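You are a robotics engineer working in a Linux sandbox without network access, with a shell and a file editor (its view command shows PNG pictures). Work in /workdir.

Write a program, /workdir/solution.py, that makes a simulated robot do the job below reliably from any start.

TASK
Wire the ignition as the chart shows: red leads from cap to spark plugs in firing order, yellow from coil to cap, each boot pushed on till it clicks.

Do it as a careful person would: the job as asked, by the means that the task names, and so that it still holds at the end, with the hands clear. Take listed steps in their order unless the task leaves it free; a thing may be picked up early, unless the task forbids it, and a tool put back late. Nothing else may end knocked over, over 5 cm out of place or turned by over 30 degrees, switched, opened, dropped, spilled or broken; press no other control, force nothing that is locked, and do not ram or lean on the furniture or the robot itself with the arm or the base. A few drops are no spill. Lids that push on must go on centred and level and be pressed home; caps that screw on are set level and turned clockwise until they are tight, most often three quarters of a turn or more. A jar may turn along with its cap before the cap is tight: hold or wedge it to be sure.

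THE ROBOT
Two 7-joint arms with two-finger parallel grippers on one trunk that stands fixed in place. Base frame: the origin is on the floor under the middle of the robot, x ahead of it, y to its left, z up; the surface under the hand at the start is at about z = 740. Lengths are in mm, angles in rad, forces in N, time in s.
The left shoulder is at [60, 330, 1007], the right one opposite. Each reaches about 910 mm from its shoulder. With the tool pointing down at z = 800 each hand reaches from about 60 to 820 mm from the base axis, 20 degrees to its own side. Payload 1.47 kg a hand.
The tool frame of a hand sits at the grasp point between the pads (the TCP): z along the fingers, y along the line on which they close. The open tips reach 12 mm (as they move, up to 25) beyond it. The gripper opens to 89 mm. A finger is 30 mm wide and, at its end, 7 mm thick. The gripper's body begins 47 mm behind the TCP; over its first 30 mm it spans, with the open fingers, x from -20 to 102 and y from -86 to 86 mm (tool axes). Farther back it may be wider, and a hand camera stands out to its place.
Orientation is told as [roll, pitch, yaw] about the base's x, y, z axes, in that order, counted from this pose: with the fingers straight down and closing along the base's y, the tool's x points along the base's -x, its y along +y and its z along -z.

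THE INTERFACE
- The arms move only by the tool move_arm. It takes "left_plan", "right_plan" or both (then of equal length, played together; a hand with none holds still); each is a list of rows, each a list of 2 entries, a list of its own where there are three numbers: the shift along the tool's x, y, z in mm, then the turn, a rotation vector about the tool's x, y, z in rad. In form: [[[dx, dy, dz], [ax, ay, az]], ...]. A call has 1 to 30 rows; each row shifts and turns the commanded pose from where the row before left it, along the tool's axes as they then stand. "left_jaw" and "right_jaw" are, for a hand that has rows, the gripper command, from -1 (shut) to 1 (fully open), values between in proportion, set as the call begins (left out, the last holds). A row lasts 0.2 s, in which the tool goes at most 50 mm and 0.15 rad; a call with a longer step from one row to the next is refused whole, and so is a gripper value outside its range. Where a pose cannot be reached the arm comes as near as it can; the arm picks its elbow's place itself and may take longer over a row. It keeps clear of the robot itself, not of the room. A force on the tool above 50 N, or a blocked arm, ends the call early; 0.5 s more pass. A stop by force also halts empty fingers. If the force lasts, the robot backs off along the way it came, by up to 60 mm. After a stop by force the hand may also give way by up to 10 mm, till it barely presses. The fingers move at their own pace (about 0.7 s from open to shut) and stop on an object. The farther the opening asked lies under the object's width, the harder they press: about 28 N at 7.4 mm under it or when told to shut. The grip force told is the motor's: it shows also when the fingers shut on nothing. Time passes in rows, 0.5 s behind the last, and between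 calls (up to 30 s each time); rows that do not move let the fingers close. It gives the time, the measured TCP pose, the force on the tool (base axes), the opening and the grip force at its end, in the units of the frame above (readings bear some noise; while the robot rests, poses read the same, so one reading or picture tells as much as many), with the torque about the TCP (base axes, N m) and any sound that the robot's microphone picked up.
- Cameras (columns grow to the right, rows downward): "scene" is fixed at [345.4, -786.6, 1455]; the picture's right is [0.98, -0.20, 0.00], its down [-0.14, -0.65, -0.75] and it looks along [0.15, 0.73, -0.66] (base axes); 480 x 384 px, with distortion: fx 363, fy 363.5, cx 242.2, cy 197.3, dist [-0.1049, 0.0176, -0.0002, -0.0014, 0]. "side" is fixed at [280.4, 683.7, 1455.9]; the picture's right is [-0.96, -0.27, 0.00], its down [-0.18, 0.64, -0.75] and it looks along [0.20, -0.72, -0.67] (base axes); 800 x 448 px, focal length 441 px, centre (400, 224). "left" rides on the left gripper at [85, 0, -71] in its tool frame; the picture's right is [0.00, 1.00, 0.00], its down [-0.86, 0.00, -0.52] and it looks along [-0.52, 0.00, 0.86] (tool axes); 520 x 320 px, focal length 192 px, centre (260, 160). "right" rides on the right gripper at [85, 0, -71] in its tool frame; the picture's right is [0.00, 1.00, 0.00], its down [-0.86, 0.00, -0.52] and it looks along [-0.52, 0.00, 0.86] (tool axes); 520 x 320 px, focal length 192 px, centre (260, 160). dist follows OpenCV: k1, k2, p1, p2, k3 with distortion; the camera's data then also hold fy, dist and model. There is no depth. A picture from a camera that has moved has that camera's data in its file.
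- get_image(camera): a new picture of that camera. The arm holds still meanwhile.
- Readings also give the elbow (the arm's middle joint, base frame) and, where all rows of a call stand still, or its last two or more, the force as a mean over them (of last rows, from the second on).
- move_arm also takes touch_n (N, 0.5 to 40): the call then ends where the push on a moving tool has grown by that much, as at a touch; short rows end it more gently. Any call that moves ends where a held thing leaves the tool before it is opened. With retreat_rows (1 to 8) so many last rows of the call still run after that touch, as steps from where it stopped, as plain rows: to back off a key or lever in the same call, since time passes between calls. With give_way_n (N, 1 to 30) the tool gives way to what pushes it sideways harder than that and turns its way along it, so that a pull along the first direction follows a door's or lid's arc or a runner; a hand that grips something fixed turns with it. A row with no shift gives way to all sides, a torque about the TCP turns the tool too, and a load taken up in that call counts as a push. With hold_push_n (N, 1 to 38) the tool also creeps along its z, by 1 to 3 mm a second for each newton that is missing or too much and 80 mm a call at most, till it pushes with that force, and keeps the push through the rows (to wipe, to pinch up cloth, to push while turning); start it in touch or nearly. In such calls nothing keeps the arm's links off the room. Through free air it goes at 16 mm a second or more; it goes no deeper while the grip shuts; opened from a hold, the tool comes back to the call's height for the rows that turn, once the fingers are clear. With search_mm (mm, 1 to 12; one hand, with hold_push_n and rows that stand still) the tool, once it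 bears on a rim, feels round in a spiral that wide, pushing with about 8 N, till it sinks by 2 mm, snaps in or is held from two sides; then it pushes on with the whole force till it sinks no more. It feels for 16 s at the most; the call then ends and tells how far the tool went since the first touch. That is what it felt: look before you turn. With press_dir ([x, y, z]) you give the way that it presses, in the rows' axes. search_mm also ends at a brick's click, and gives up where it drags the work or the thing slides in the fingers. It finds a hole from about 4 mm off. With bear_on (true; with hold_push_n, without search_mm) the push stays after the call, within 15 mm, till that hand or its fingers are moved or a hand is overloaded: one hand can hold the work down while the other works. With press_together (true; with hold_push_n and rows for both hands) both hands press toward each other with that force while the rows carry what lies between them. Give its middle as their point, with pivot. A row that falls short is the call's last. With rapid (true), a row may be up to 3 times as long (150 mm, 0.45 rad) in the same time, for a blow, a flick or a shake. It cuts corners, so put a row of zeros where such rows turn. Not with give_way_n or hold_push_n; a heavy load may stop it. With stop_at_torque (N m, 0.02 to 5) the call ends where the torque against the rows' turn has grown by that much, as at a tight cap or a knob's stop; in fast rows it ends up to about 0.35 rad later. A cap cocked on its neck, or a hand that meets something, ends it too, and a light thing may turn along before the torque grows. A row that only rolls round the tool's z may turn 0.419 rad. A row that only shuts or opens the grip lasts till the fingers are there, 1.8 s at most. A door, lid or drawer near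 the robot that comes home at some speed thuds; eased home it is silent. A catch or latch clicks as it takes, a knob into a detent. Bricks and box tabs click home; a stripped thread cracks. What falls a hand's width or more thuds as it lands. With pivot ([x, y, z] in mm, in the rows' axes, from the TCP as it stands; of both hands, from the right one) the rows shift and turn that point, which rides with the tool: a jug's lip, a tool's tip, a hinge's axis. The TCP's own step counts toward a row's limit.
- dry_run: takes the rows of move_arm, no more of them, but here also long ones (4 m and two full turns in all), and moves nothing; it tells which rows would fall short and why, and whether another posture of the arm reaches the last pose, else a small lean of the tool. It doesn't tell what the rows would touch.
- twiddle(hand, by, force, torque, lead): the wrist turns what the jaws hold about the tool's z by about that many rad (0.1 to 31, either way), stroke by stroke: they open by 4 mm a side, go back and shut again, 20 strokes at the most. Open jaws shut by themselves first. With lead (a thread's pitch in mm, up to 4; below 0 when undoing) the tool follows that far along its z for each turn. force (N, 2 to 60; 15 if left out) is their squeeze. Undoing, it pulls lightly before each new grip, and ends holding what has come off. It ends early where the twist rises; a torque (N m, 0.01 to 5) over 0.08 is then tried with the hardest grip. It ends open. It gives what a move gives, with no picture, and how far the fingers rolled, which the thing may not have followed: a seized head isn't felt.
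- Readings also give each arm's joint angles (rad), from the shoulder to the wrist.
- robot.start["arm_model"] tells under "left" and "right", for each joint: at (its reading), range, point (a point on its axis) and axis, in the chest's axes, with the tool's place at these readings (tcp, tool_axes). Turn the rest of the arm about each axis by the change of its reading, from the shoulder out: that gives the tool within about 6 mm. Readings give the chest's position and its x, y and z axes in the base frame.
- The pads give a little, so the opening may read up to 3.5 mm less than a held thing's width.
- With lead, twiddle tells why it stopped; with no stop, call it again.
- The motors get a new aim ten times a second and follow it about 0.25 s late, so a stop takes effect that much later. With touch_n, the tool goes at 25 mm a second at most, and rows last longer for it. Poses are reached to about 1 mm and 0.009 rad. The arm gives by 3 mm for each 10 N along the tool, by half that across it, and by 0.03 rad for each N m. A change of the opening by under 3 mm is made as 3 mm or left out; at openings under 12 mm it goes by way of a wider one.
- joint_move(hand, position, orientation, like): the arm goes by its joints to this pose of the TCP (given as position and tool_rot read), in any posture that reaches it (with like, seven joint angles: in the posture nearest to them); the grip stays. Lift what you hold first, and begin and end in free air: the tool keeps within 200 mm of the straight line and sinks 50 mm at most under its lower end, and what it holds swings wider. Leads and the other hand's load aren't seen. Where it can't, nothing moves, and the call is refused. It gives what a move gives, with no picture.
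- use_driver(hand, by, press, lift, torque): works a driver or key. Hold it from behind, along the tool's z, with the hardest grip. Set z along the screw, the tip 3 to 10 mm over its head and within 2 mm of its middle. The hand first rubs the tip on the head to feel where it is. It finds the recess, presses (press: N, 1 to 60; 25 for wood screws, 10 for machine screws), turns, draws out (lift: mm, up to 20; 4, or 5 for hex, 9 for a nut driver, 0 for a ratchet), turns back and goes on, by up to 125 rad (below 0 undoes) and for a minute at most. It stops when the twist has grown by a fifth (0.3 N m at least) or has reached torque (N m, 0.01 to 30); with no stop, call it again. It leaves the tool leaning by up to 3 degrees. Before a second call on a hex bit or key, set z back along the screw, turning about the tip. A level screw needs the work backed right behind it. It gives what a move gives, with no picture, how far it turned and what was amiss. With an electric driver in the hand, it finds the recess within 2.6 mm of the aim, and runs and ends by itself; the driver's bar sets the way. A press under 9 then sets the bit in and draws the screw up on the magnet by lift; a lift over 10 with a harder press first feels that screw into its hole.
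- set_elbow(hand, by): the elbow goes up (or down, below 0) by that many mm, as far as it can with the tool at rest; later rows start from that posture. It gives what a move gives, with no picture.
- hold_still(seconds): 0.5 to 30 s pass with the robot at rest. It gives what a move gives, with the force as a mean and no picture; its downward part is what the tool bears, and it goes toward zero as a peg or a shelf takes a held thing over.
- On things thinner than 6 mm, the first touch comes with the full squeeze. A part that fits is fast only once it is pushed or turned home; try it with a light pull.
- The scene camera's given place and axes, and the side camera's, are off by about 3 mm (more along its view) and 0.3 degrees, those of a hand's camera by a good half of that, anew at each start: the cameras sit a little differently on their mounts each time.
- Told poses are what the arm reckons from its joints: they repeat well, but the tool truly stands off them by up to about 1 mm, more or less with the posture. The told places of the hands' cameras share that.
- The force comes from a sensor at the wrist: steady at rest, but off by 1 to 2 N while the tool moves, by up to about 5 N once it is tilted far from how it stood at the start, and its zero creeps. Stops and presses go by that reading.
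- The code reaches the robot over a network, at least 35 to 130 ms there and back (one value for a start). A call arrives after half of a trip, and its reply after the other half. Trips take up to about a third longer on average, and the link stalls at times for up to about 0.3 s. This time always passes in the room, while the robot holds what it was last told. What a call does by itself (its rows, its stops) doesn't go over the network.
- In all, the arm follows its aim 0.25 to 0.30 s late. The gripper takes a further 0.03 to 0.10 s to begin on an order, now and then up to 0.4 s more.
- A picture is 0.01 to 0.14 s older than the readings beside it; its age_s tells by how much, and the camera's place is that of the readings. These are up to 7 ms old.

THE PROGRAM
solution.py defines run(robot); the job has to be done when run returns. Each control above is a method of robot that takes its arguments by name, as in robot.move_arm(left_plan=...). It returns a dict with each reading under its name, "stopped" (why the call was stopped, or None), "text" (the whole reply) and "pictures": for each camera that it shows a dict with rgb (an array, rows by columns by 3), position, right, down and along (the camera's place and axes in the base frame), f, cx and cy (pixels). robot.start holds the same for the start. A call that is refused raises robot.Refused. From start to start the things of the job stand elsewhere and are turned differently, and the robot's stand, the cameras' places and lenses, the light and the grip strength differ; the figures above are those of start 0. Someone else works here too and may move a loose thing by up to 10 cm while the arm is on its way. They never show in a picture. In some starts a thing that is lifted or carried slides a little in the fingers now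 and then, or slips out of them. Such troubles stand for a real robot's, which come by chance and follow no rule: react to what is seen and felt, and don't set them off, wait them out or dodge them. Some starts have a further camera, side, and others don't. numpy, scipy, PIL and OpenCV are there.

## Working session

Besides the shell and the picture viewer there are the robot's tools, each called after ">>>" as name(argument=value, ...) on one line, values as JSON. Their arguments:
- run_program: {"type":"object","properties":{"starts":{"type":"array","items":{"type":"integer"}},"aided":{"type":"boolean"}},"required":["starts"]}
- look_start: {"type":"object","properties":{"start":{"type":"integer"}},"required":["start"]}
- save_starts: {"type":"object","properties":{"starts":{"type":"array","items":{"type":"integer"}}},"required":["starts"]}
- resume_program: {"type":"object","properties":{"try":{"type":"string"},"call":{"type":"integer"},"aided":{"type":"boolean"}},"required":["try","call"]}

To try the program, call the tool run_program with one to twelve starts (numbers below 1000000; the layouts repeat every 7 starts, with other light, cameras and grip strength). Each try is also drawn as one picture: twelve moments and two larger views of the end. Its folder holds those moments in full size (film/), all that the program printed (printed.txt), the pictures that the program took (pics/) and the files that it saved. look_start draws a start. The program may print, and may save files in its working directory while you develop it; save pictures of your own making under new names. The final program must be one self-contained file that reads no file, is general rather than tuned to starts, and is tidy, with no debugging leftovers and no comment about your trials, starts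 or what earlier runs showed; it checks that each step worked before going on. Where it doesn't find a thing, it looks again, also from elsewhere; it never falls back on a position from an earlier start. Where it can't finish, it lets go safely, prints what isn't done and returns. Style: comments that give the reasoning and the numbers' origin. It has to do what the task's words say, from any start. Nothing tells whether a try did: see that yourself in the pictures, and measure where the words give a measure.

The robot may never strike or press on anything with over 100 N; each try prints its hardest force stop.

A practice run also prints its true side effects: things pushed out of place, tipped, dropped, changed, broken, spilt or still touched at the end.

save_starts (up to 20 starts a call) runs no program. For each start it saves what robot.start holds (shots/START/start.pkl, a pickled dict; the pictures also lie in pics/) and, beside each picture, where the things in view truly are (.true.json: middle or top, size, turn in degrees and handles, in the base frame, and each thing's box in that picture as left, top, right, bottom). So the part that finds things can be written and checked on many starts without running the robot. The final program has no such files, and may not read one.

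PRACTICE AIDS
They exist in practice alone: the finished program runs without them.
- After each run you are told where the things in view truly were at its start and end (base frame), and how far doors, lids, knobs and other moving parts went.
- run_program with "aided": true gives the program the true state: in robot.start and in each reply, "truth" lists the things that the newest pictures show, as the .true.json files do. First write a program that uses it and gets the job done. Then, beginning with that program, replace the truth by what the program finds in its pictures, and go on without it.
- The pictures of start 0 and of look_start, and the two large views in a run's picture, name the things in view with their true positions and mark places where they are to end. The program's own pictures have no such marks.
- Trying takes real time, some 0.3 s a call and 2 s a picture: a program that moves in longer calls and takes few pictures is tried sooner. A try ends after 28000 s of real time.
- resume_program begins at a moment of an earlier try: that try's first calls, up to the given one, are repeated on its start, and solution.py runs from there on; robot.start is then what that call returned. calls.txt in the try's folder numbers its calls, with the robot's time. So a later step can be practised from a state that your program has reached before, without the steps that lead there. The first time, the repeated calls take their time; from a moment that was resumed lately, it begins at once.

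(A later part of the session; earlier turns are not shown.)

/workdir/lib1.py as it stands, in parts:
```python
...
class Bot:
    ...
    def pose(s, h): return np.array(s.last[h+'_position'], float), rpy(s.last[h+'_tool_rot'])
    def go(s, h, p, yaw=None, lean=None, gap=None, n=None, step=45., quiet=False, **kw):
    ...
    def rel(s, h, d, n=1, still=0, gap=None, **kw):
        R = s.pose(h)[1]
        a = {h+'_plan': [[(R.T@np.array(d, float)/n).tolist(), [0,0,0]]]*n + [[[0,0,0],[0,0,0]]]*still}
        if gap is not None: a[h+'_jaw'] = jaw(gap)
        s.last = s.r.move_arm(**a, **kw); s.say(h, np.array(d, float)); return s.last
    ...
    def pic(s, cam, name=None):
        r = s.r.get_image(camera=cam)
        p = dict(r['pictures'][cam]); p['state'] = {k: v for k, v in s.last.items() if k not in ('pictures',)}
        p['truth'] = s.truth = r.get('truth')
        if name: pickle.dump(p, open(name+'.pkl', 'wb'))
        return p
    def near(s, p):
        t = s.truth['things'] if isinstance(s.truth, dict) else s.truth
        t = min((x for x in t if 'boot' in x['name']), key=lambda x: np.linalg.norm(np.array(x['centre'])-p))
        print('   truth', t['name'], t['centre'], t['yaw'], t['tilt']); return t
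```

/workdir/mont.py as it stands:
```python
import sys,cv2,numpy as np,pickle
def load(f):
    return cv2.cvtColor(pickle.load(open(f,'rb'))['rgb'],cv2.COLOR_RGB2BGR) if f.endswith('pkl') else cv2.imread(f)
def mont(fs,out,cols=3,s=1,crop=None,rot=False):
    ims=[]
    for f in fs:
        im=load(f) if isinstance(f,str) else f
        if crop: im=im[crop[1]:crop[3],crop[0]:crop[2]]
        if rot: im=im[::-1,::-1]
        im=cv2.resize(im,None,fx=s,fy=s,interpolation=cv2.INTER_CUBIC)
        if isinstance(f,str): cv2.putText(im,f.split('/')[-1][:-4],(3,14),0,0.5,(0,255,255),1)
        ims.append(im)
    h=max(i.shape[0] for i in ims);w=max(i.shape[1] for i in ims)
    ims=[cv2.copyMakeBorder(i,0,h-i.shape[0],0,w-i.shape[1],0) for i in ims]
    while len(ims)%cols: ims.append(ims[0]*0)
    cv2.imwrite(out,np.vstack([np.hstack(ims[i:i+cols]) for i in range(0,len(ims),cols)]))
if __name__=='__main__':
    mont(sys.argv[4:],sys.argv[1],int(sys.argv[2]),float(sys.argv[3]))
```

```bash
cd /workdir; d=runs/003_start0; head -12 $d/printed.txt | cut -c1-220; python3 mont.py v/m.png 3 1 $d/a{0,1,2,3,4,5}.pkl $d/b5.pkl $d/c5.pkl; python3 -c "
from mont import *
d='$d/'
mont([load(d+'b5.pkl')[::-1,::-1][20:260,130:390],load(d+'a3.pkl')[60:300,130:390],load(d+'s5.pkl')[80:320,300:560]],'v/m2.png',3,2.3)"; cat $d/calls.txt | tail -12
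```

```text
r [ 400. -330. 1000.] -> [ 399.3 -329.9  999.4] re [ 0.1 -0.1 -0.2]  F [-0.2, -0.3, 0.1] T [0.04, -0.03, 0.03] gap 88.8 0.0 t 5.7 
[0.154, -0.908, -0.154, 2.848, -0.216, 0.679, 0.162]
l [380. 120. 900.] -> [379.9 119.  899.8] re [ 0.1 -0.2 -0.2]  F [-0.2, 1.2, -0.6] T [-0.06, 0.02, -0.02] gap 45.1 0.1 t 14.2 
[-1.093, -0.862, 1.74, 2.016, 0.178, 1.436, 2.012]
l [380. 115. 800.] -> [380.1 115.7 800.2] re [-0.2  0.1  0.4]  F [-0.1, 0.7, -0.4] T [-0.03, 0.03, 0.0] gap 45.1 0.1 t 15.5 
l [0. 0. 0.] -> [380.  115.6 800.6] re [-0.2  0.3  0.4]  F [-0.2, 0.7, -0.4] T [-0.04, 0.02, -0.02] gap 45.1 0.1 t 16.3 
l [0. 0. 0.] -> [380.  115.6 800.6] re [-0.2  0.2  0.4]  F [-0.2, 0.6, -0.3] T [-0.03, 0.02, -0.01] gap 45.1 0.0 t 17.1 
l [0.5 0.  0. ] -> [380.9 115.5 800.6] re [-0.1  0.2  0.3]  F [-0.2, 0.8, -0.3] T [-0.06, 0.03, -0.02] gap 45.1 0.0 t 17.8 
l [0.5 0.  0. ] -> [380.9 115.5 800.6] re [-0.2  0.2  0.4]  F [-0.3, 0.8, -0.3] T [-0.06, 0.02, -0.03] gap 45.1 0.0 t 18.6 
l [-1.  0.  0.] -> [380.9 115.5 800.6] re [-0.1  0.2  0.3]  F [-0.4, 0.9, -0.3] T [-0.07, 0.01, -0.04] gap 45.1 0.0 t 19.4 
l [  0.   0. -45.] -> [380.5 115.6 767.1] re [-0.2  0.2  0.3] stopped in row 6 (left hand): the force on the tool changed by as much as was asked; the commanded pose now lies on the row's line, as far along as the tool g
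time_s: 21.6
17 24.8 s move_arm
18 25.6 s move_arm
19 26.5 s move_arm
20 26.6 s get_image
21 28.2 s move_arm
22 28.2 s get_image
23 31.2 s move_arm
24 31.2 s get_image
25 34.4 s move_arm
26 34.5 s get_image
27 34.5 s get_image
28 34.6 s get_image
```

View /workdir/v/m.png

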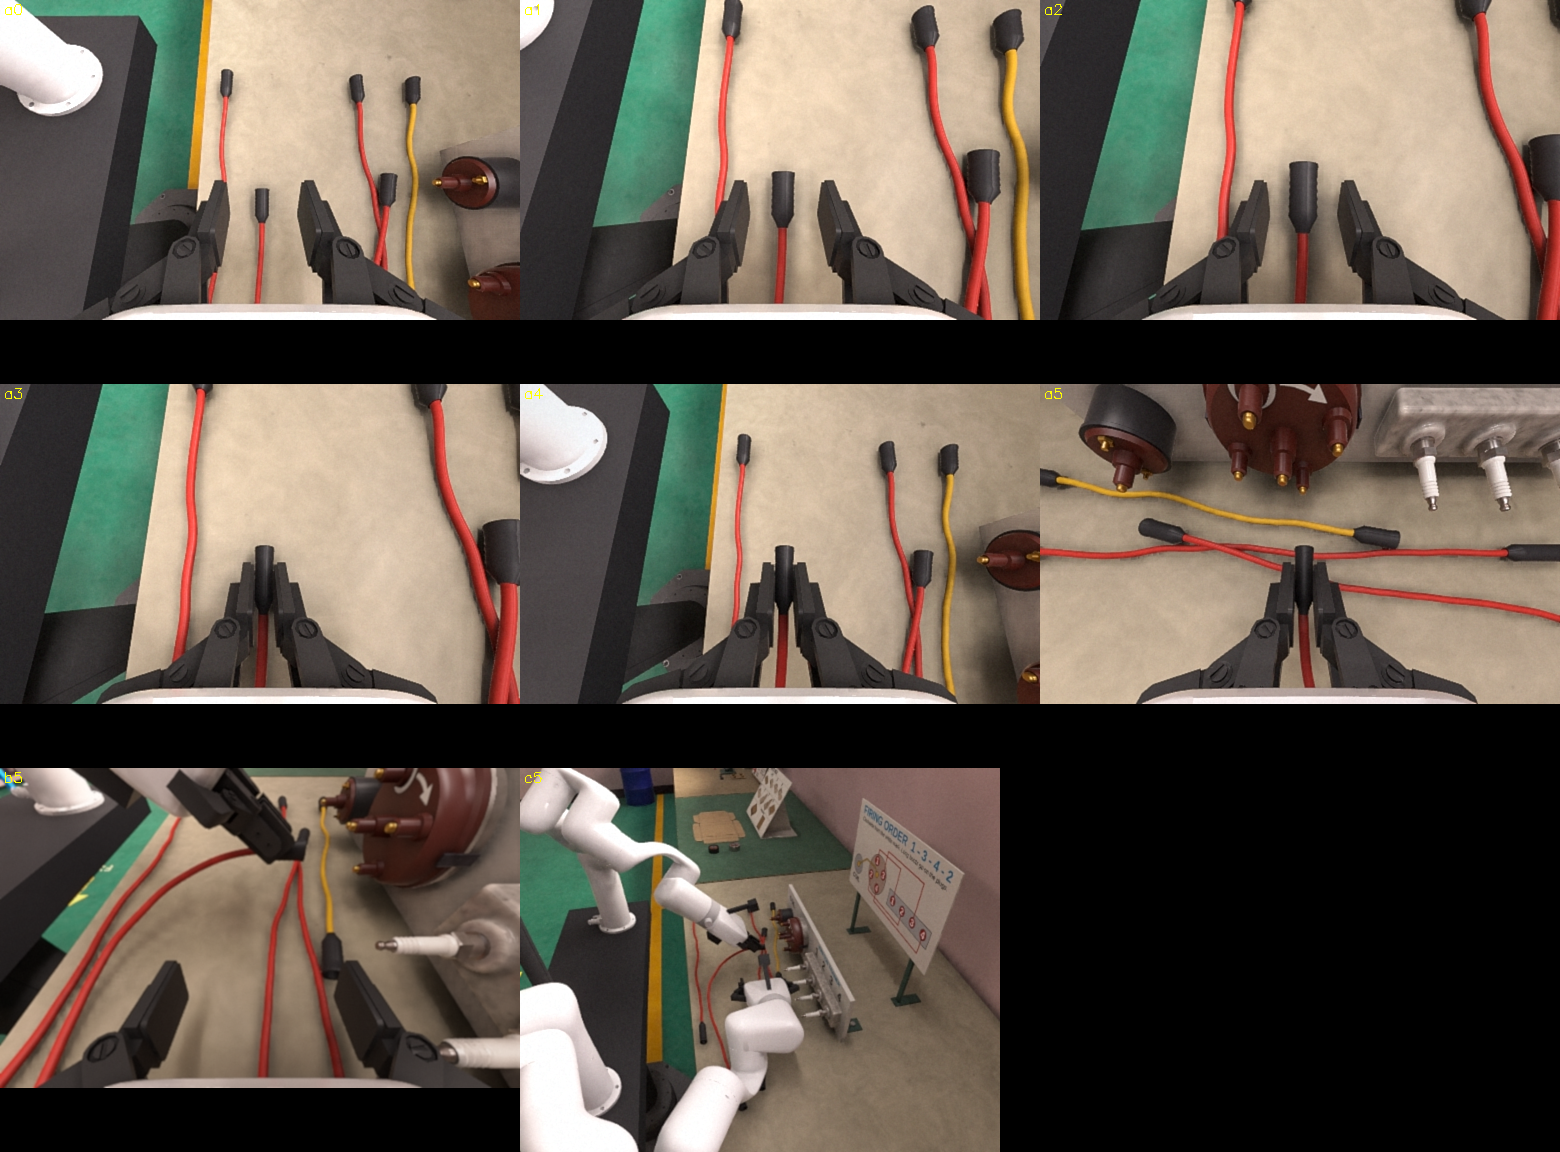

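View /workdir/v/m2.png

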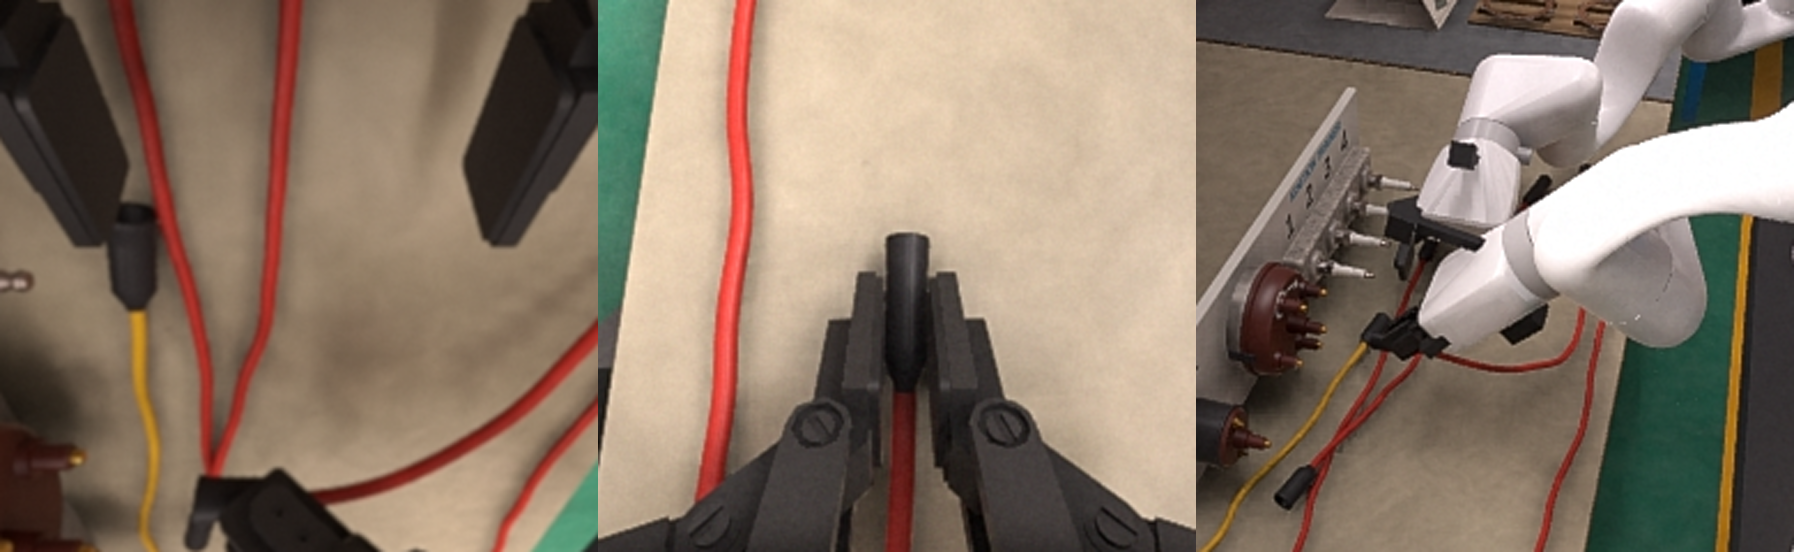

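```bash
cd /workdir; cat > exp3.py <<'E'
def run(robot):
    b = Bot(robot)
    b.go('right', [510, -130, 790], 90, 70)
    b.go('left', [522, 11, 811], 0, 45)
    b.pic('left', 'a0'); b.pic('right', 'b0'); b.near(b.pose('left')[0])
    for k in range(22):
        r = b.rel('left', [2,0,0], still=2)
        if k in (5, 10, 15, 21): b.pic('left', 'a%d' % k); b.pic('right', 'b%d' % k); b.near(b.pose('left')[0])
        if 'click' in r['text']: print(r['text'][-300:])
        if abs(r['left_wrist_force'][0]) > 35: break
    b.pic('left', 'a30'); b.pic('right', 'b30'); b.near(b.pose('left')[0])
E
cat lib1.py exp3.py > solution.py
```

```text
(no output)
```

>>> resume_program(try="003_start0", call=28, aided=true)

```text
start 0: the program ran to its end; ended at 64 s after 36 calls; force stops 0; side effects: ig lead1 a is still touched; picture: runs/004_start0/film.png
truly, at the start (base frame, mm): red plug lead middle [321.0, 55.0, 745.0]; short boot middle [326.0, 315.0, 750.0], turned 179.0 degrees; long boot middle [315.0, -214.0, 749.0], turned -1.0 degrees; red plug lead middle [376.0, -128.0, 745.0]; short boot middle [380.0, 132.0, 750.0], turned 179.0 degrees; long boot middle [372.0, -397.0, 749.0], turned -1.0 degrees; red plug lead middle [530.0, 45.0, 745.0]; short boot middle [528.0, 305.0, 750.0], turned 179.0 degrees; long boot middle [529.0, -225.0, 749.0], turned 0.0 degrees; red plug lead middle [489.0, -101.0, 745.0]; short boot middle [549.0, 151.0, 750.0], turned -29.0 degrees; long boot middle [432.0, -364.0, 749.0], turned 168.0 degrees; yellow coil lead middle [579.0, 119.0, 745.0]; short boot middle [613.0, 301.0, 750.0], turned -9.0 degrees; short boot middle [546.0, -63.0, 750.0], turned 167.0 degrees
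truly, at the end (base frame, mm): red plug lead middle [321.0, 55.0, 745.0]; short boot middle [326.0, 315.0, 750.0], turned 179.0 degrees; long boot middle [315.0, -214.0, 749.0], turned -1.0 degrees; red plug lead middle [411.0, -144.0, 753.0]; short boot middle [570.0, 11.0, 788.0], turned 32.0 degrees; long boot middle [372.0, -398.0, 749.0], turned -173.0 degrees; red plug lead middle [530.0, 45.0, 745.0]; short boot middle [528.0, 305.0, 750.0], turned 179.0 degrees; long boot middle [529.0, -225.0, 749.0], turned 0.0 degrees; red plug lead middle [489.0, -101.0, 745.0]; short boot middle [549.0, 151.0, 750.0], turned -29.0 degrees; long boot middle [432.0, -364.0, 749.0], turned 168.0 degrees; yellow coil lead middle [579.0, 119.0, 745.0]; short boot middle [613.0, 301.0, 750.0], turned -9.0 degrees; short boot middle [546.0, -63.0, 750.0], turned 167.0 degrees
2 -0.1]  F [0.3, 0.3, 0.2] T [-0.08, 0.12, -0.01] gap 19.2 28.5 t 41.4 
l [2. 0. 0.] -> [532.8  11.1 811.1] re [ 0.1  0.2 -0.1]  F [0.6, 0.4, 0.2] T [-0.07, 0.15, -0.01] gap 19.2 27.9 t 43.3 
l [2. 0. 0.] -> [534.7  11.2 810.9] re [ 0.1  0.2 -0.1]  F [0.6, 0.1, 0.3] T [-0.05, 0.2, 0.02] gap 19.2 28.5 t 44.5 
   truth short boot [552.0, 11.0, 790.0] 78.0 90
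l [2. 0. 0.] -> [536.5  11.4 811.2] re [ 0.1  0.1 -0.1]  F [0.5, 0.0, 0.1] T [-0.05, 0.16, 0.02] gap 19.2 28.3 t 45.7 
l [2. 0. 0.] -> [538.9  11.4 810.9] re [ 0.1  0.2 -0.1]  F [0.4, 0.4, 0.2] T [-0.09, 0.12, -0.02] gap 19.2 27.9 t 46.9 
l [2. 0. 0.] -> [540.1  11.3 811. ] re [ 0.   0.3 -0.1]  F [-0.3, 0.9, -0.8] T [-0.05, 0.21, 0.02] gap 19.2 27.9 t 48.1 
l [2. 0. 0.] -> [542.1  11.4 810.3] re [ 0.1  0.1 -0.1]  F [-1.9, 0.9, -1.9] T [-0.03, 0.31, 0.04] gap 19.2 28.3 t 49.2 
l [2. 0. 0.] -> [543.1  11.3 810.3] re [ 0.1  0.2 -0.1]  F [-3.8, 0.8, -1.4] T [-0.04, 0.31, 0.03] gap 19.2 28.4 t 50.4 
   truth short boot [561.0, 11.0, 789.0] 102.0 89
l [2. 0. 0.] -> [545.7  11.2 810.3] re [ 0.1  0.2 -0.1]  F [-3.5, 1.0, -2.3] T [-0.03, 0.25, 0.05] gap 19.2 27.4 t 51.7 
l [2. 0. 0.] -> [546.1  11.2 810.4] re [ 0.   0.2 -0.1]  F [-5.5, 1.2, -1.4] T [-0.01, 0.26, 0.08] gap 19.2 27.8 t 52.9 
l [2. 0. 0.] -> [547.   11.1 810.4] re [-0.   0.3 -0.1]  F [-9.3, 2.7, 0.2] T [0.0, 0.32, 0.11] gap 19.2 27.8 t 54.0 
l [2. 0. 0.] -> [547.7  11.1 810.1] re [-0.2  0.4 -0.1]  F [-11.9, 3.3, 1.1] T [0.04, 0.34, 0.17] gap 19.2 28.2 t 55.2 
l [2. 0. 0.] -> [548.2  11.3 810.6] re [-0.1  0.5 -0.2]  F [-14.3, 3.1, 2.0] T [0.03, 0.37, 0.15] gap 19.2 27.6 t 56.4 
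   truth short boot [566.0, 11.0, 789.0] 108.0 89
l [2. 0. 0.] -> [550.9  11.1 810. ] re [-0.   0.3 -0.1]  F [-12.3, 2.9, 0.6] T [-0.03, 0.24, 0.12] gap 19.2 27.6 t 57.6 {'heard': 'snap'}
l [2. 0. 0.] -> [551.   11.  809.9] re [-0.1  0.2 -0.1]  F [-17.2, 3.9, 1.0] T [-0.07, 0.14, 0.18] gap 19.2 27.6 t 58.8 
l [2. 0. 0.] -> [551.9  10.9 808.7] re [-0.4  0.1 -0.1]  F [-19.5, 4.2, 0.3] T [-0.04, 0.02, 0.29] gap 19.2 27.6 t 60.0 
l [2. 0. 0.] -> [552.   10.9 808.7] re [-0.3  0.2 -0.2]  F [-21.8, 3.9, 0.7] T [0.0, 0.02, 0.33] gap 19.2 28.0 t 61.1 
l [2. 0. 0.] -> [552.5  10.7 808.4] re [-0.3  0.3 -0.2]  F [-25.6, 5.6, 1.5] T [-0.04, 0.02, 0.32] gap 19.2 27.6 t 62.4 
l [2. 0. 0.] -> [552.5  10.7 808.4] re [-0.4  0.4 -0.1]  F [-31.2, 7.5, 3.9] T [-0.05, 0.04, 0.36] gap 19.2 27.7 t 63.6 
   truth short boot [570.0, 11.0, 788.0] 32.0 94
   truth short boot [570.0, 11.0, 788.0] 32.0 94
```

```bash
cd /workdir; d=runs/004_start0; head -8 $d/printed.txt | cut -c1-220; python3 -c "
from mont import *
d='$d/'
mont([load(d+'b%d.pkl'%k)[0:160,180:400] for k in (0,10,30)]+[load(d+'a%d.pkl'%k)[80:240,150:370] for k in (0,10,30)],'v/m.png',3,2.4)"; python3 -c "
import pickle
p=pickle.load(open('$d/b30.pkl','rb'));print([t for t in p['truth'] if t['centre'][2]>770] if isinstance(p['truth'],list) else p['truth'].keys())"
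```

```text
r [ 510. -130.  790.] -> [ 495.8 -124.9  794.6] re [0.4 0.1 0.5]  F [-28.3, -6.6, 10.8] T [0.02, -0.81, -1.03] gap 85.2 0.0 t 35.4 
l [522.  11. 811.] -> [521.8  11.1 810.9] re [ 0.1  0.2 -0.1]  F [0.4, 0.0, 0.5] T [-0.01, 0.15, 0.04] gap 18.4 28.1 t 36.6 
   truth short boot [540.0, 11.0, 790.0] 80.0 90
l [2. 0. 0.] -> [524.1  10.9 811.7] re [ 0.1  0.2 -0.1]  F [-0.2, 0.3, 0.0] T [-0.07, 0.1, 0.01] gap 19.2 27.7 t 37.9 
l [2. 0. 0.] -> [526.2  11.2 811.5] re [ 0.1  0.2 -0.1]  F [0.2, -0.1, -0.1] T [-0.05, 0.11, 0.03] gap 19.2 28.1 t 39.0 
l [2. 0. 0.] -> [528.6  10.9 811.4] re [ 0.1  0.2 -0.1]  F [0.5, 0.1, 0.1] T [-0.05, 0.12, 0.03] gap 19.2 27.5 t 40.2 
l [2. 0. 0.] -> [530.2  11.2 811.9] re [ 0.1  0.2 -0.1]  F [0.3, 0.3, 0.2] T [-0.08, 0.12, -0.01] gap 19.2 28.5 t 41.4 
l [2. 0. 0.] -> [532.8  11.1 811.1] re [ 0.1  0.2 -0.1]  F [0.6, 0.4, 0.2] T [-0.07, 0.15, -0.01] gap 19.2 27.9 t 43.3 
[{'name': 'short boot', 'centre': [570.0, 11.0, 788.0], 'size': [19.0, 19.0, 44.0], 'yaw': 32.0, 'tilt': 94, 'foot_top_z': [776.0, 799.0]}]
```

View /workdir/v/m.png

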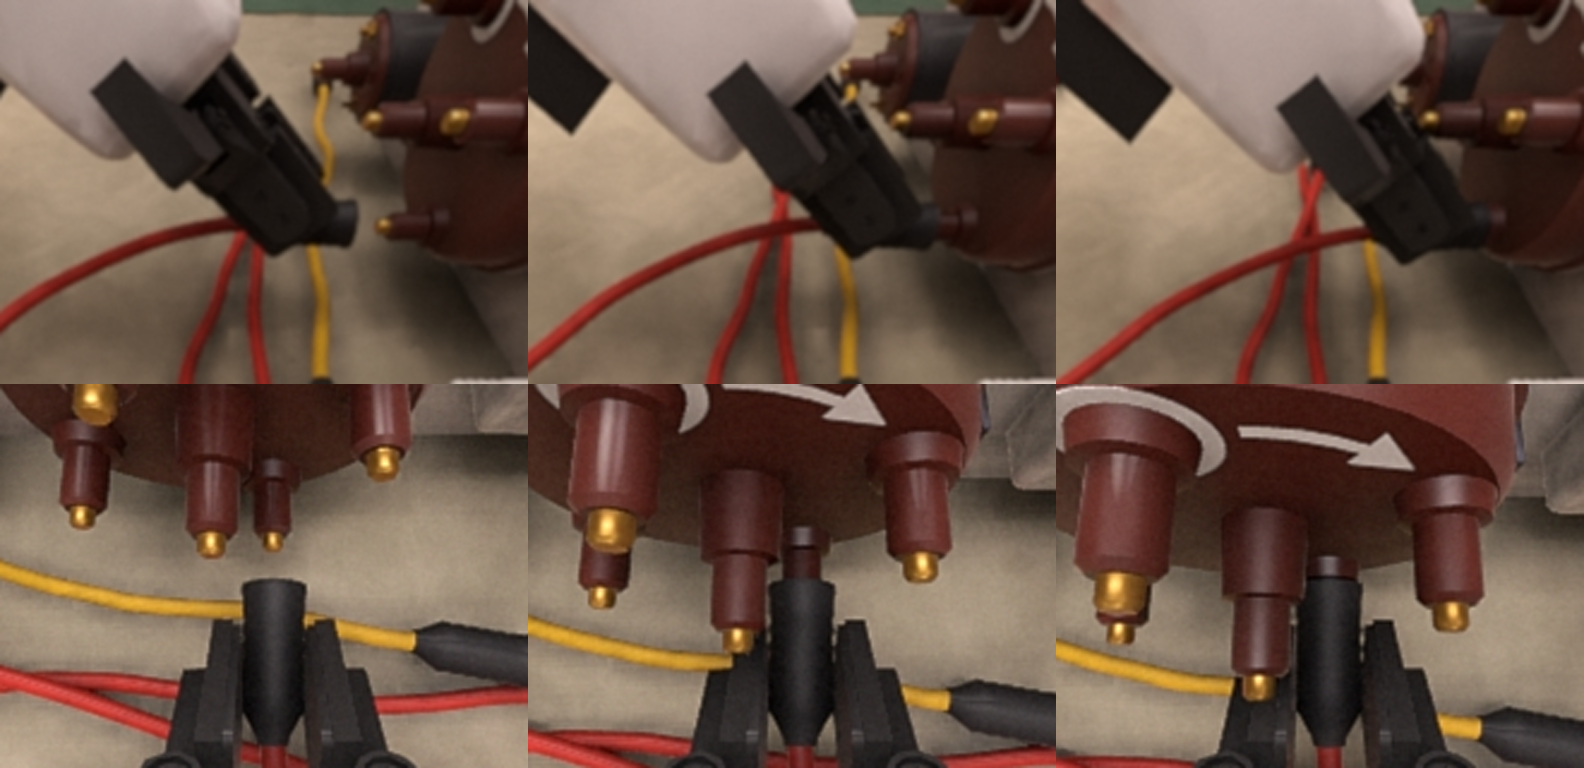

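```bash
cd /workdir; cat > kin.py <<'E'
import numpy as np,pickle
from scipy.spatial.transform import Rotation as Rot
def ori(yaw, lean):
    return (Rot.from_euler('z', yaw, degrees=True) * Rot.from_euler('y', -lean, degrees=True)).as_matrix() @ np.diag([1., -1., -1.])
def turn(a,t):
    K=np.array([[0,-a[2],a[1]],[a[2],0,-a[0]],[-a[1],a[0],0]]);return np.eye(3)+np.sin(t)*K+(1-np.cos(t))*K@K
class Chain:
    def __init__(s,m):
        s.at=np.array(m['at']);s.lim=np.array(m['range']);s.P=np.array(m['point'])+[0,0,1007];A=np.array(m['axis']);s.A=A/np.linalg.norm(A,axis=1)[:,None]
        s.t=np.array(m['tcp'])+[0,0,1007];s.R=np.array(m['tool_axes']).T
    def fk(s,q):
        R=np.eye(3);t=np.zeros(3);P=[];A=[]
        for i in range(7):
            p=R@s.P[i]+t;a=R@s.A[i];P.append(p);A.append(a)
            Q=turn(a,q[i]-s.at[i]);R=Q@R;t=Q@(t-p)+p
        return R@s.t+t,R@s.R,np.array(P),np.array(A)
    def ik(s,p,R,q0,rest=None,it=80):
        q=np.array(q0,float);rest=q.copy() if rest is None else rest
        for k in range(it):
            x,Q,P,A=s.fk(q)
            e=np.r_[(p-x)/300,Rot.from_matrix(R@Q.T).as_rotvec()]
            J=np.vstack([np.cross(A,x-P).T/300,A.T])
            Ji=J.T@np.linalg.inv(J@J.T+1e-3*np.eye(6))
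            dq=Ji@e+(0.2 if k<it-15 else 0)*(np.eye(7)-np.linalg.pinv(J)@J)@(rest-q)
            q=np.clip(q+dq*min(1,0.4/max(abs(dq).max(),1e-9)),s.lim[:,0]+.05,s.lim[:,1]-.05)
        return q,np.linalg.norm(e)*300,P,np.linalg.svd(J)[1][-1]
if __name__=='__main__':
    np.set_printoptions(precision=2,suppress=True,linewidth=160)
    M=pickle.load(open('shots/0/start.pkl','rb'))['arm_model']
    for h in ('right','left'):
        c=Chain(M[h]); print(h, c.fk(np.zeros(7))[2][[0,2,3,4,6]].round())
        rest=np.array([1.0,-0.3,-0.6,2.2,0,0.8,0.5])
        for p,y,l in [((330,300,770),90,55),((380,110,770),90,55),((550,300,770),90,55),((630,280,770),105,55),((320,-210,770),-90,55),((420,-420,770),-90,55),((560,-380,770),-90,55),((550,10,810),0,55),((550,60,880),0,55),((550,155,825),0,45),((530,-90,825),0,45),((530,-260,825),0,45),((450,0,850),0,55),((450,-200,850),0,45)]:
            q,e,P,sv=c.ik(np.array(p),ori(y,l),rest)
            print(p,y,l,q,'err %.1f sv %.2f'%(e,sv),'elbow',P[3].round(),'wrist',P[5].round())
E
python3 kin.py; python3 - <<'E'
import sys;sys.path.insert(0,'/workdir')
from mont import *
import pickle
ims=[]
for i in range(7):
    P=pickle.load(open(f'/workdir/shots/{i}/start.pkl','rb'))['pictures']
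    p=P['left'];Y,Z=np.meshgrid(np.arange(260,-360,-1.),np.arange(900,730,-1.))
    X=np.stack([0*Y+597,Y,Z],-1)-p['position']
    u=(X@p['right'])/(X@p['along'])*p['f']+p['cx']-.5;v=(X@p['down'])/(X@p['along'])*p['f']+p['cy']-.5
    ims.append(cv2.remap(p['rgb'][...,::-1].copy(),u.astype('f4'),v.astype('f4'),cv2.INTER_CUBIC))
mont(ims,'/workdir/v/m.png',2,1.1)
E
```

```text
right [[  60. -330. 1007.]
 [  60. -330. 1300.]
 [ 112. -330. 1300.]
 [  35. -330. 1643.]
 [ -41. -330. 1740.]]
(330, 300, 770) 90 55 [ 3.   -1.24 -2.03  2.05  0.4  -0.49 -1.54] err 246.2 sv 0.33 elbow [ 348. -322. 1082.] wrist [354. -17. 908.]
(380, 110, 770) 90 55 [ 2.85 -1.07 -2.23  2.37 -0.55 -0.33 -0.85] err 0.0 sv 0.29 elbow [ 333. -368. 1120.] wrist [ 323. -121.  871.]
(550, 300, 770) 90 55 [ 0.29  1.4   0.93  1.19 -0.06  0.25 -1.2 ] err 0.0 sv 0.29 elbow [ 329. -205. 1026.] wrist [479.  82. 889.]
(630, 280, 770) 105 55 [ 0.61  1.72  0.75  0.08  0.18  1.1  -1.49] err 34.9 sv 0.03 elbow [ 306. -165.  974.] wrist [581.  44. 915.]
(320, -210, 770) -90 55 [ 1.81  0.65 -0.92  2.37 -0.12  1.11  2.47] err 0.0 sv 0.39 elbow [  52. -123. 1221.] wrist [272. -42. 960.]
(420, -420, 770) -90 55 [ 1.56  1.07 -1.17  2.54  0.18  0.55  1.82] err 0.0 sv 0.46 elbow [ 112.  -64. 1131.] wrist [ 346. -228.  927.]
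(560, -380, 770) -90 55 [ 1.17  1.08 -1.03  1.99 -0.05  0.79  1.92] err 0.0 sv 0.39 elbow [ 208.  -98. 1121.] wrist [ 489. -193.  933.]
(550, 10, 810) 0 55 [ 1.    0.5  -0.29  2.07 -1.87  0.51  2.5 ] err 0.0 sv 0.27 elbow [ 173. -184. 1240.] wrist [ 383.  -35. 1002.]
(550, 60, 880) 0 55 [ 1.39  0.49 -0.68  2.   -1.42  0.39  2.15] err 0.0 sv 0.23 elbow [ 123. -164. 1246.] wrist [ 372.   -4. 1056.]
(550, 155, 825) 0 45 [ 1.6   0.94 -0.87  1.74 -0.09  0.28  1.21] err 0.0 sv 0.37 elbow [  93.  -72. 1152.] wrist [357.  84. 981.]
(530, -90, 825) 0 45 [ 0.79  0.27 -0.3   2.29 -1.91  0.31  2.35] err 0.0 sv 0.19 elbow [ 159. -251. 1276.] wrist [ 393. -144. 1037.]
(530, -260, 825) 0 45 [ 0.91  0.34 -0.7   2.75  0.03 -0.63  0.3 ] err 0.0 sv 0.21 elbow [ 169. -244. 1270.] wrist [ 304. -282.  948.]
(450, 0, 850) 0 55 [ 1.24  0.2  -0.35  2.38 -1.73  0.65  2.45] err 0.0 sv 0.31 elbow [ 111. -234. 1284.] wrist [ 281.  -49. 1039.]
(450, -200, 850) 0 45 [-1.04 -0.49  1.52  2.96 -0.1  -0.47  0.76] err 0.0 sv 0.16 elbow [  37. -187. 1267.] wrist [ 236. -252.  985.]
left [[  60.  330. 1007.]
 [  60.  330. 1300.]
 [ 112.  330. 1300.]
 [  35.  330. 1642.]
 [ -41.  330. 1740.]]
(330, 300, 770) 90 55 [ 1.96  0.81 -1.16  2.6   0.04  0.88  2.21] err 0.0 sv 0.39 elbow [  18.  102. 1194.] wrist [269. 124. 949.]
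(380, 110, 770) 90 55 [ 1.61  0.86 -0.78  1.9  -0.05  1.33  2.39] err 0.0 sv 0.38 elbow [  87.   82. 1169.] wrist [328. -60. 957.]
(550, 300, 770) 90 55 [ 1.24  1.04 -0.96  1.89 -0.08  0.97  2.04] err 0.0 sv 0.38 elbow [ 188.   91. 1130.] wrist [482. 117. 940.]
(630, 280, 770) 105 55 [ 0.82  1.27 -0.81  1.13 -0.02  1.48  2.1 ] err 0.0 sv 0.22 elbow [ 287.  144. 1059.] wrist [613.  89. 943.]
(320, -210, 770) -90 55 [ 3.   -1.15 -2.09  2.28  0.11 -0.5  -1.3 ] err 108.8 sv 0.40 elbow [ 341.  323. 1104.] wrist [292.  46. 894.]
(420, -420, 770) -90 55 [ 0.66  1.44  0.82  1.04 -0.2   0.1  -0.85] err 0.0 sv 0.25 elbow [ 270.  119. 1011.] wrist [ 363. -189.  870.]
(560, -380, 770) -90 55 [ 0.85  1.76  0.73  0.07  0.13  0.7  -1.17] err 15.7 sv 0.03 elbow [259. 113. 964.] wrist [ 478. -152.  894.]
(550, 10, 810) 0 55 [ 0.93  0.46 -0.25  2.12 -1.94  0.53  2.54] err 0.0 sv 0.27 elbow [ 176.  197. 1247.] wrist [ 384.   53. 1003.]
(550, 60, 880) 0 55 [ 0.95  0.22 -0.37  2.26 -1.92  0.45  2.38] err 0.0 sv 0.24 elbow [ 140.  251. 1283.] wrist [ 379.  113. 1067.]
(550, 155, 825) 0 45 [ 0.48  0.24 -0.15  2.3  -2.17  0.26  2.46] err 0.0 sv 0.17 elbow [ 171.  281. 1279.] wrist [ 417.  203. 1041.]
(530, -90, 825) 0 45 [ 1.75  0.88 -0.99  2.03  0.05  0.12  1.08] err 0.0 sv 0.43 elbow [  59.   82. 1172.] wrist [330. -23. 974.]
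(530, -260, 825) 0 45 [ 1.48  1.09 -0.72  1.27 -0.18  0.58  1.34] err 0.0 sv 0.27 elbow [ 120.   56. 1108.] wrist [ 343. -186.  987.]
(450, 0, 850) 0 55 [ 1.24  0.2  -0.35  2.38 -1.73  0.65  2.45] err 0.0 sv 0.31 elbow [ 111.  235. 1284.] wrist [ 281.   49. 1039.]
(450, -200, 850) 0 45 [ 1.82  0.83 -0.89  1.79 -0.26  0.45  1.45] err 0.0 sv 0.35 elbow [  41.   88. 1179.] wrist [ 269. -125. 1018.]
```

View /workdir/v/m.png

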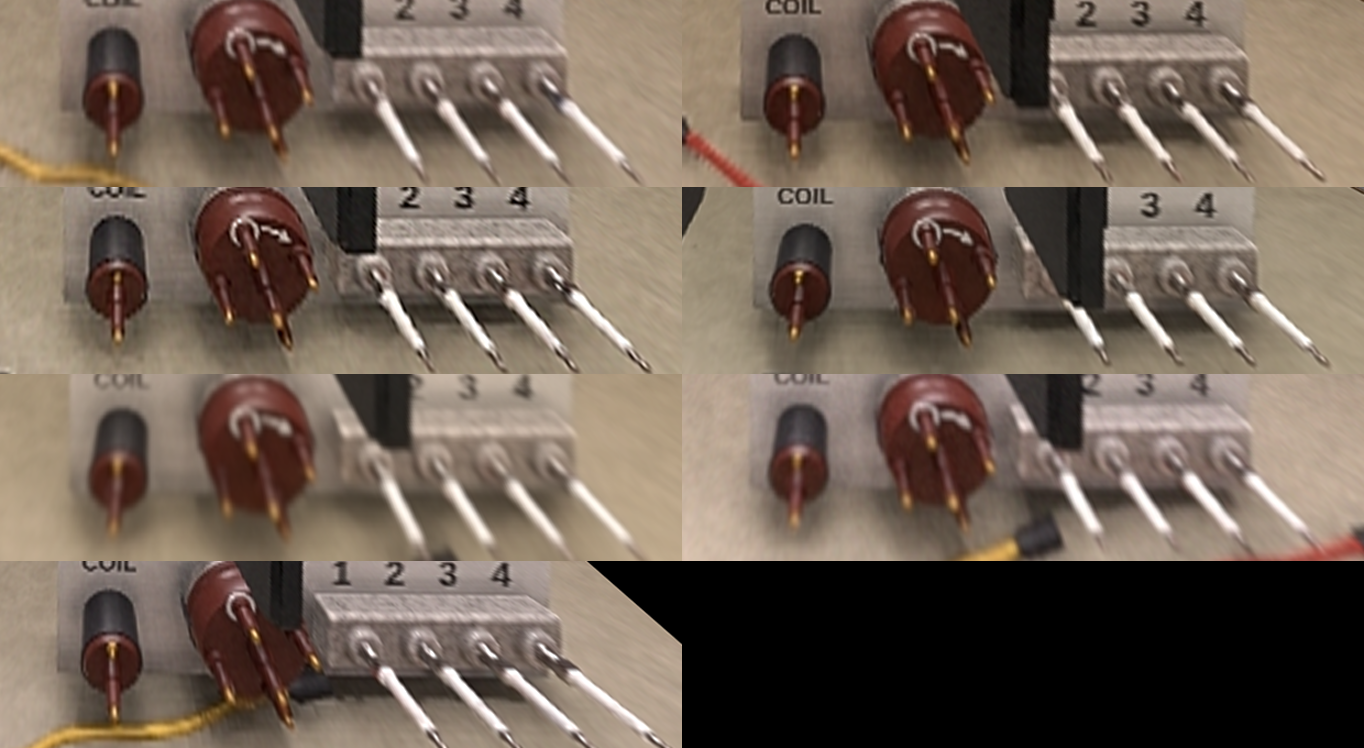

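```bash
cd /workdir; cat > exp4.py <<'E'
def things(b):
    out = []
    for cam in ('side', 'scene'):
        b.pic(cam); out += b.truth
    return out
def boot(b, kind, near):
    T = things(b)
    t = min((x for x in T if x['name'] == kind+' boot'), key=lambda x: np.linalg.norm(np.array(x['centre'][:2])-near))
    c = np.array(t['centre'])
    ends = [np.array(e) for x in T if 'lead' in x['name'] for e in x['corners']]
    L = 20 if kind == 'short' else 29
    e = min(ends, key=lambda e: abs(np.linalg.norm(e-c)-L))
    d = c-e; d[2] = 0; d /= np.linalg.norm(d)
    print('BOOT', kind, c, d, np.degrees(np.arctan2(d[1], d[0])))
    return c, d
PARK = {'left': [330, 420, 1000], 'right': [330, -420, 1000]}
def do(b, h, kind, near, tip, tag, lean=55):
    c, d = boot(b, kind, near)
    L = 44 if kind == 'short' else 62; ac = 30 if kind == 'short' else 38
    th = np.radians(lean); yaw = np.degrees(np.arctan2(d[1], d[0]))
    back = ac + 24.5*np.sin(th)-15*np.cos(th); up = 24.5*np.cos(th)+15*np.sin(th)+2
    p = c + d*(L/2-back); p[2] = 740+up
    b.go(h, [min(p[0], 480), p[1], 930], yaw, lean, gap=34, quiet=True)
    b.go(h, p+[0,0,60], quiet=True)
    b.go(h, p+[0,0,12], quiet=True); b.go(h, p, n=2); print(b.last[h+'_joint angles'])
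    b.rel(h, [0,0,0], gap=0)
    b.go(h, p+[0,0,40], n=3, quiet=True)
    dz = p[2]-(749.5 if kind == 'short' else 749)
    q = np.array(tip)+[-back, 0, dz]
    b.go(h, [min(p[0], 470), p[1], 880], step=25, quiet=True)
    b.go(h, [q[0]-50, q[1], max(q[2], 850)], 0, lean, step=25, quiet=True); print(b.last[h+'_joint angles'])
    b.go(h, q+[-12, 0, 0], step=20)
    b.pic(h, tag+'_pre'); b.near(b.pose(h)[0])
    b.rel(h, [65, 0, 0], n=13, touch_n=24)
    b.pic(h, tag+'_in'); b.near(b.pose(h)[0])
    b.rel(h, [-3, 0, 0])
    b.rel(h, [0,0,0], gap=30)
    b.rel(h, [-35, 0, 35], n=3)
    b.pic(h, tag+'_out'); b.near(b.pose(h)[0])
    b.go(h, [450, q[1], 960], quiet=True)
    b.go(h, PARK[h], 0, 30, quiet=True)
    b.pic('side', tag+'_s')
def run(robot):
    b = Bot(robot)
    b.go('right', PARK['right'], 0, 30); b.go('left', PARK['left'], 0, 30)
    T = {1: (572, 40, 860.5), 3: (572, -9.8, 839.3), 4: (572, 11, 790), 2: (572, 61.3, 811), 0: (560, 25.7, 824.8)}
    P = {k: (552, -89.5-56*(k-1), 804) for k in (1,2,3,4)}
    do(b, 'left', 'short', [326, 315], T[4], 't4')
    do(b, 'right', 'long', [315, -214], P[4], 'p4', 45)
    do(b, 'left', 'short', [380, 132], T[2], 't2')
    do(b, 'right', 'long', [372, -397], P[2], 'p2', 45)
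E
cat lib1.py exp4.py > solution.py
```

```text
(no output)
```

>>> run_program(starts=[0], aided=true)

```text
start 0: the program ran to its end; ended at 110 s after 86 calls; force stops 0; side effects: none; picture: runs/005_start0/film.png
truly, at the start (base frame, mm): red plug lead middle [321.0, 55.0, 745.0]; short boot middle [326.0, 315.0, 750.0], turned 179.0 degrees; long boot middle [315.0, -214.0, 749.0], turned -1.0 degrees; red plug lead middle [376.0, -128.0, 745.0]; short boot middle [380.0, 132.0, 750.0], turned 179.0 degrees; long boot middle [372.0, -397.0, 749.0], turned -1.0 degrees; red plug lead middle [530.0, 45.0, 745.0]; short boot middle [528.0, 305.0, 750.0], turned 179.0 degrees; long boot middle [529.0, -225.0, 749.0], turned 0.0 degrees; red plug lead middle [489.0, -101.0, 745.0]; short boot middle [549.0, 151.0, 750.0], turned -29.0 degrees; long boot middle [432.0, -364.0, 749.0], turned 168.0 degrees; yellow coil lead middle [579.0, 119.0, 745.0]; short boot middle [613.0, 301.0, 750.0], turned -9.0 degrees; short boot middle [546.0, -63.0, 750.0], turned 167.0 degrees
truly, at the end (base frame, mm): red plug lead middle [443.0, -122.0, 769.0]; short boot middle [570.0, 11.0, 789.0], turned 85.0 degrees; long boot middle [560.0, -258.0, 802.0], turned -93.0 degrees; red plug lead middle [436.0, -32.0, 775.0]; short boot middle [570.0, 60.0, 810.0], turned 86.0 degrees; long boot middle [560.0, -146.0, 801.0], turned -98.0 degrees; red plug lead middle [530.0, 45.0, 745.0]; short boot middle [528.0, 305.0, 750.0], turned 179.0 degrees; long boot middle [529.0, -225.0, 749.0], turned 0.0 degrees; red plug lead middle [489.0, -101.0, 745.0]; short boot middle [549.0, 151.0, 750.0], turned -29.0 degrees; long boot middle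 [432.0, -364.0, 749.0], turned 168.0 degrees; yellow coil lead middle [579.0, 119.0, 745.0]; short boot middle [613.0, 301.0, 750.0], turned -9.0 degrees; short boot middle [546.0, -63.0, 750.0], turned 167.0 degrees
.] -> [379.1 112.8 768.4] re [ 0.1 -0.2  0. ]  F [-0.4, 0.8, -0.6] T [-0.02, 0.03, -0.05] gap 13.2 28.3 t 68.6 
[-1.028, -0.953, 1.751, 2.632, -0.3, -0.325, 1.445]
l [518.5  61.3 829.8] -> [519.6  61.6 830.1] re [-0.1  0.1 -0.1]  F [0.4, 0.2, 0.1] T [-0.06, 0.13, 0.02] gap 17.2 28.4 t 75.1 
   truth short boot [540.0, 62.0, 811.0] 92.0 90
l [65.  0.  0.] -> [550.9  60.5 828.4] re [ 0.4  0.6 -0.4] stopped in row 10 (left hand): the force on the tool changed by as much as was asked; the commanded pose now lies on the row's line, as far along as the tool got F [-1.8, -0.7, -2.5] T [-0.09, 0.24, -0.06] gap 19.2 28.2 t 77.7 {'heard': 'snap'}
   truth short boot [570.0, 60.0, 810.0] 79.0 91
l [-3.  0.  0.] -> [550.7  60.5 828.7] re [ 0.2  0.3 -0. ]  F [7.1, -3.5, -7.1] T [-0.12, 0.23, -0.13] gap 19.2 27.9 t 78.5 
l [0. 0. 0.] -> [550.8  60.6 828.8] re [0.3 0.3 0.1]  F [0.1, 0.2, 0.3] T [-0.04, 0.13, 0.0] gap 30.0 0.1 t 80.3 
l [-35.   0.  35.] -> [513.1  61.6 865. ] re [ 0.1 -0.2 -0.3]  F [0.3, 0.6, 0.5] T [-0.08, 0.17, -0.05] gap 30.0 0.1 t 81.5 
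   truth short boot [570.0, 60.0, 810.0] 91.0 90
BOOT long [ 361. -348.  749.] [ 0. -1.  0.] -88.02506598911803
r [ 360.5 -334.3  769.9] -> [ 360.7 -334.5  769.9] re [-0.4  0.  -0.2]  F [0.5, -0.2, 0.7] T [0.07, 0.03, 0.01] gap 34.0 0.1 t 92.1 
[-0.215, 0.202, 0.634, 2.613, -1.018, 1.054, 2.808]
r [0. 0. 0.] -> [ 360.7 -334.5  769.8] re [-0.4  0.1 -0.2]  F [0.3, 0.0, 0.0] T [0.0, 0.01, 0.03] gap 17.6 27.7 t 93.2 
[-0.185, -0.075, 0.646, 2.602, -1.977, 0.312, 2.36]
r [ 495.3 -145.5  824.9] -> [ 495.6 -145.4  824.3] re [-0.   0.2  0. ]  F [0.0, -0.6, 0.2] T [0.04, 0.01, 0.04] gap 17.6 27.4 t 99.7 
   truth long boot [509.0, -145.0, 803.0] -91.0 90
r [65.  0.  0.] -> [ 547.5 -145.6  822.4] re [-0.2  1.2  0. ] stopped in row 13 (right hand): the force on the tool changed by as much as was asked; the commanded pose now lies on the row's line, as far along as the tool got F [-3.2, -1.7, -1.1] T [0.06, 0.15, 0.09] gap 18.0 28.2 t 103.3 {'heard': 'snap'}
   truth long boot [560.0, -145.0, 801.0] -99.0 92
r [-3.  0.  0.] -> [ 547.1 -145.7  822.3] re [-0.3  0.2 -0.2]  F [3.2, -0.2, -5.2] T [0.05, 0.11, 0.07] gap 17.6 27.9 t 104.1 
r [0. 0. 0.] -> [ 547.1 -145.7  822.3] re [-0.4  0.1 -0.1]  F [-0.1, -0.3, 0.1] T [0.03, -0.02, 0.03] gap 30.0 0.1 t 105.5 
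r [-35.   0.  35.] -> [ 509.9 -144.8  858.7] re [-0.4  0.2 -0.1]  F [0.5, -0.6, 0.1] T [0.06, 0.04, 0.06] gap 30.0 0.2 t 106.7 
   truth long boot [560.0, -146.0, 801.0] -98.0 92
```

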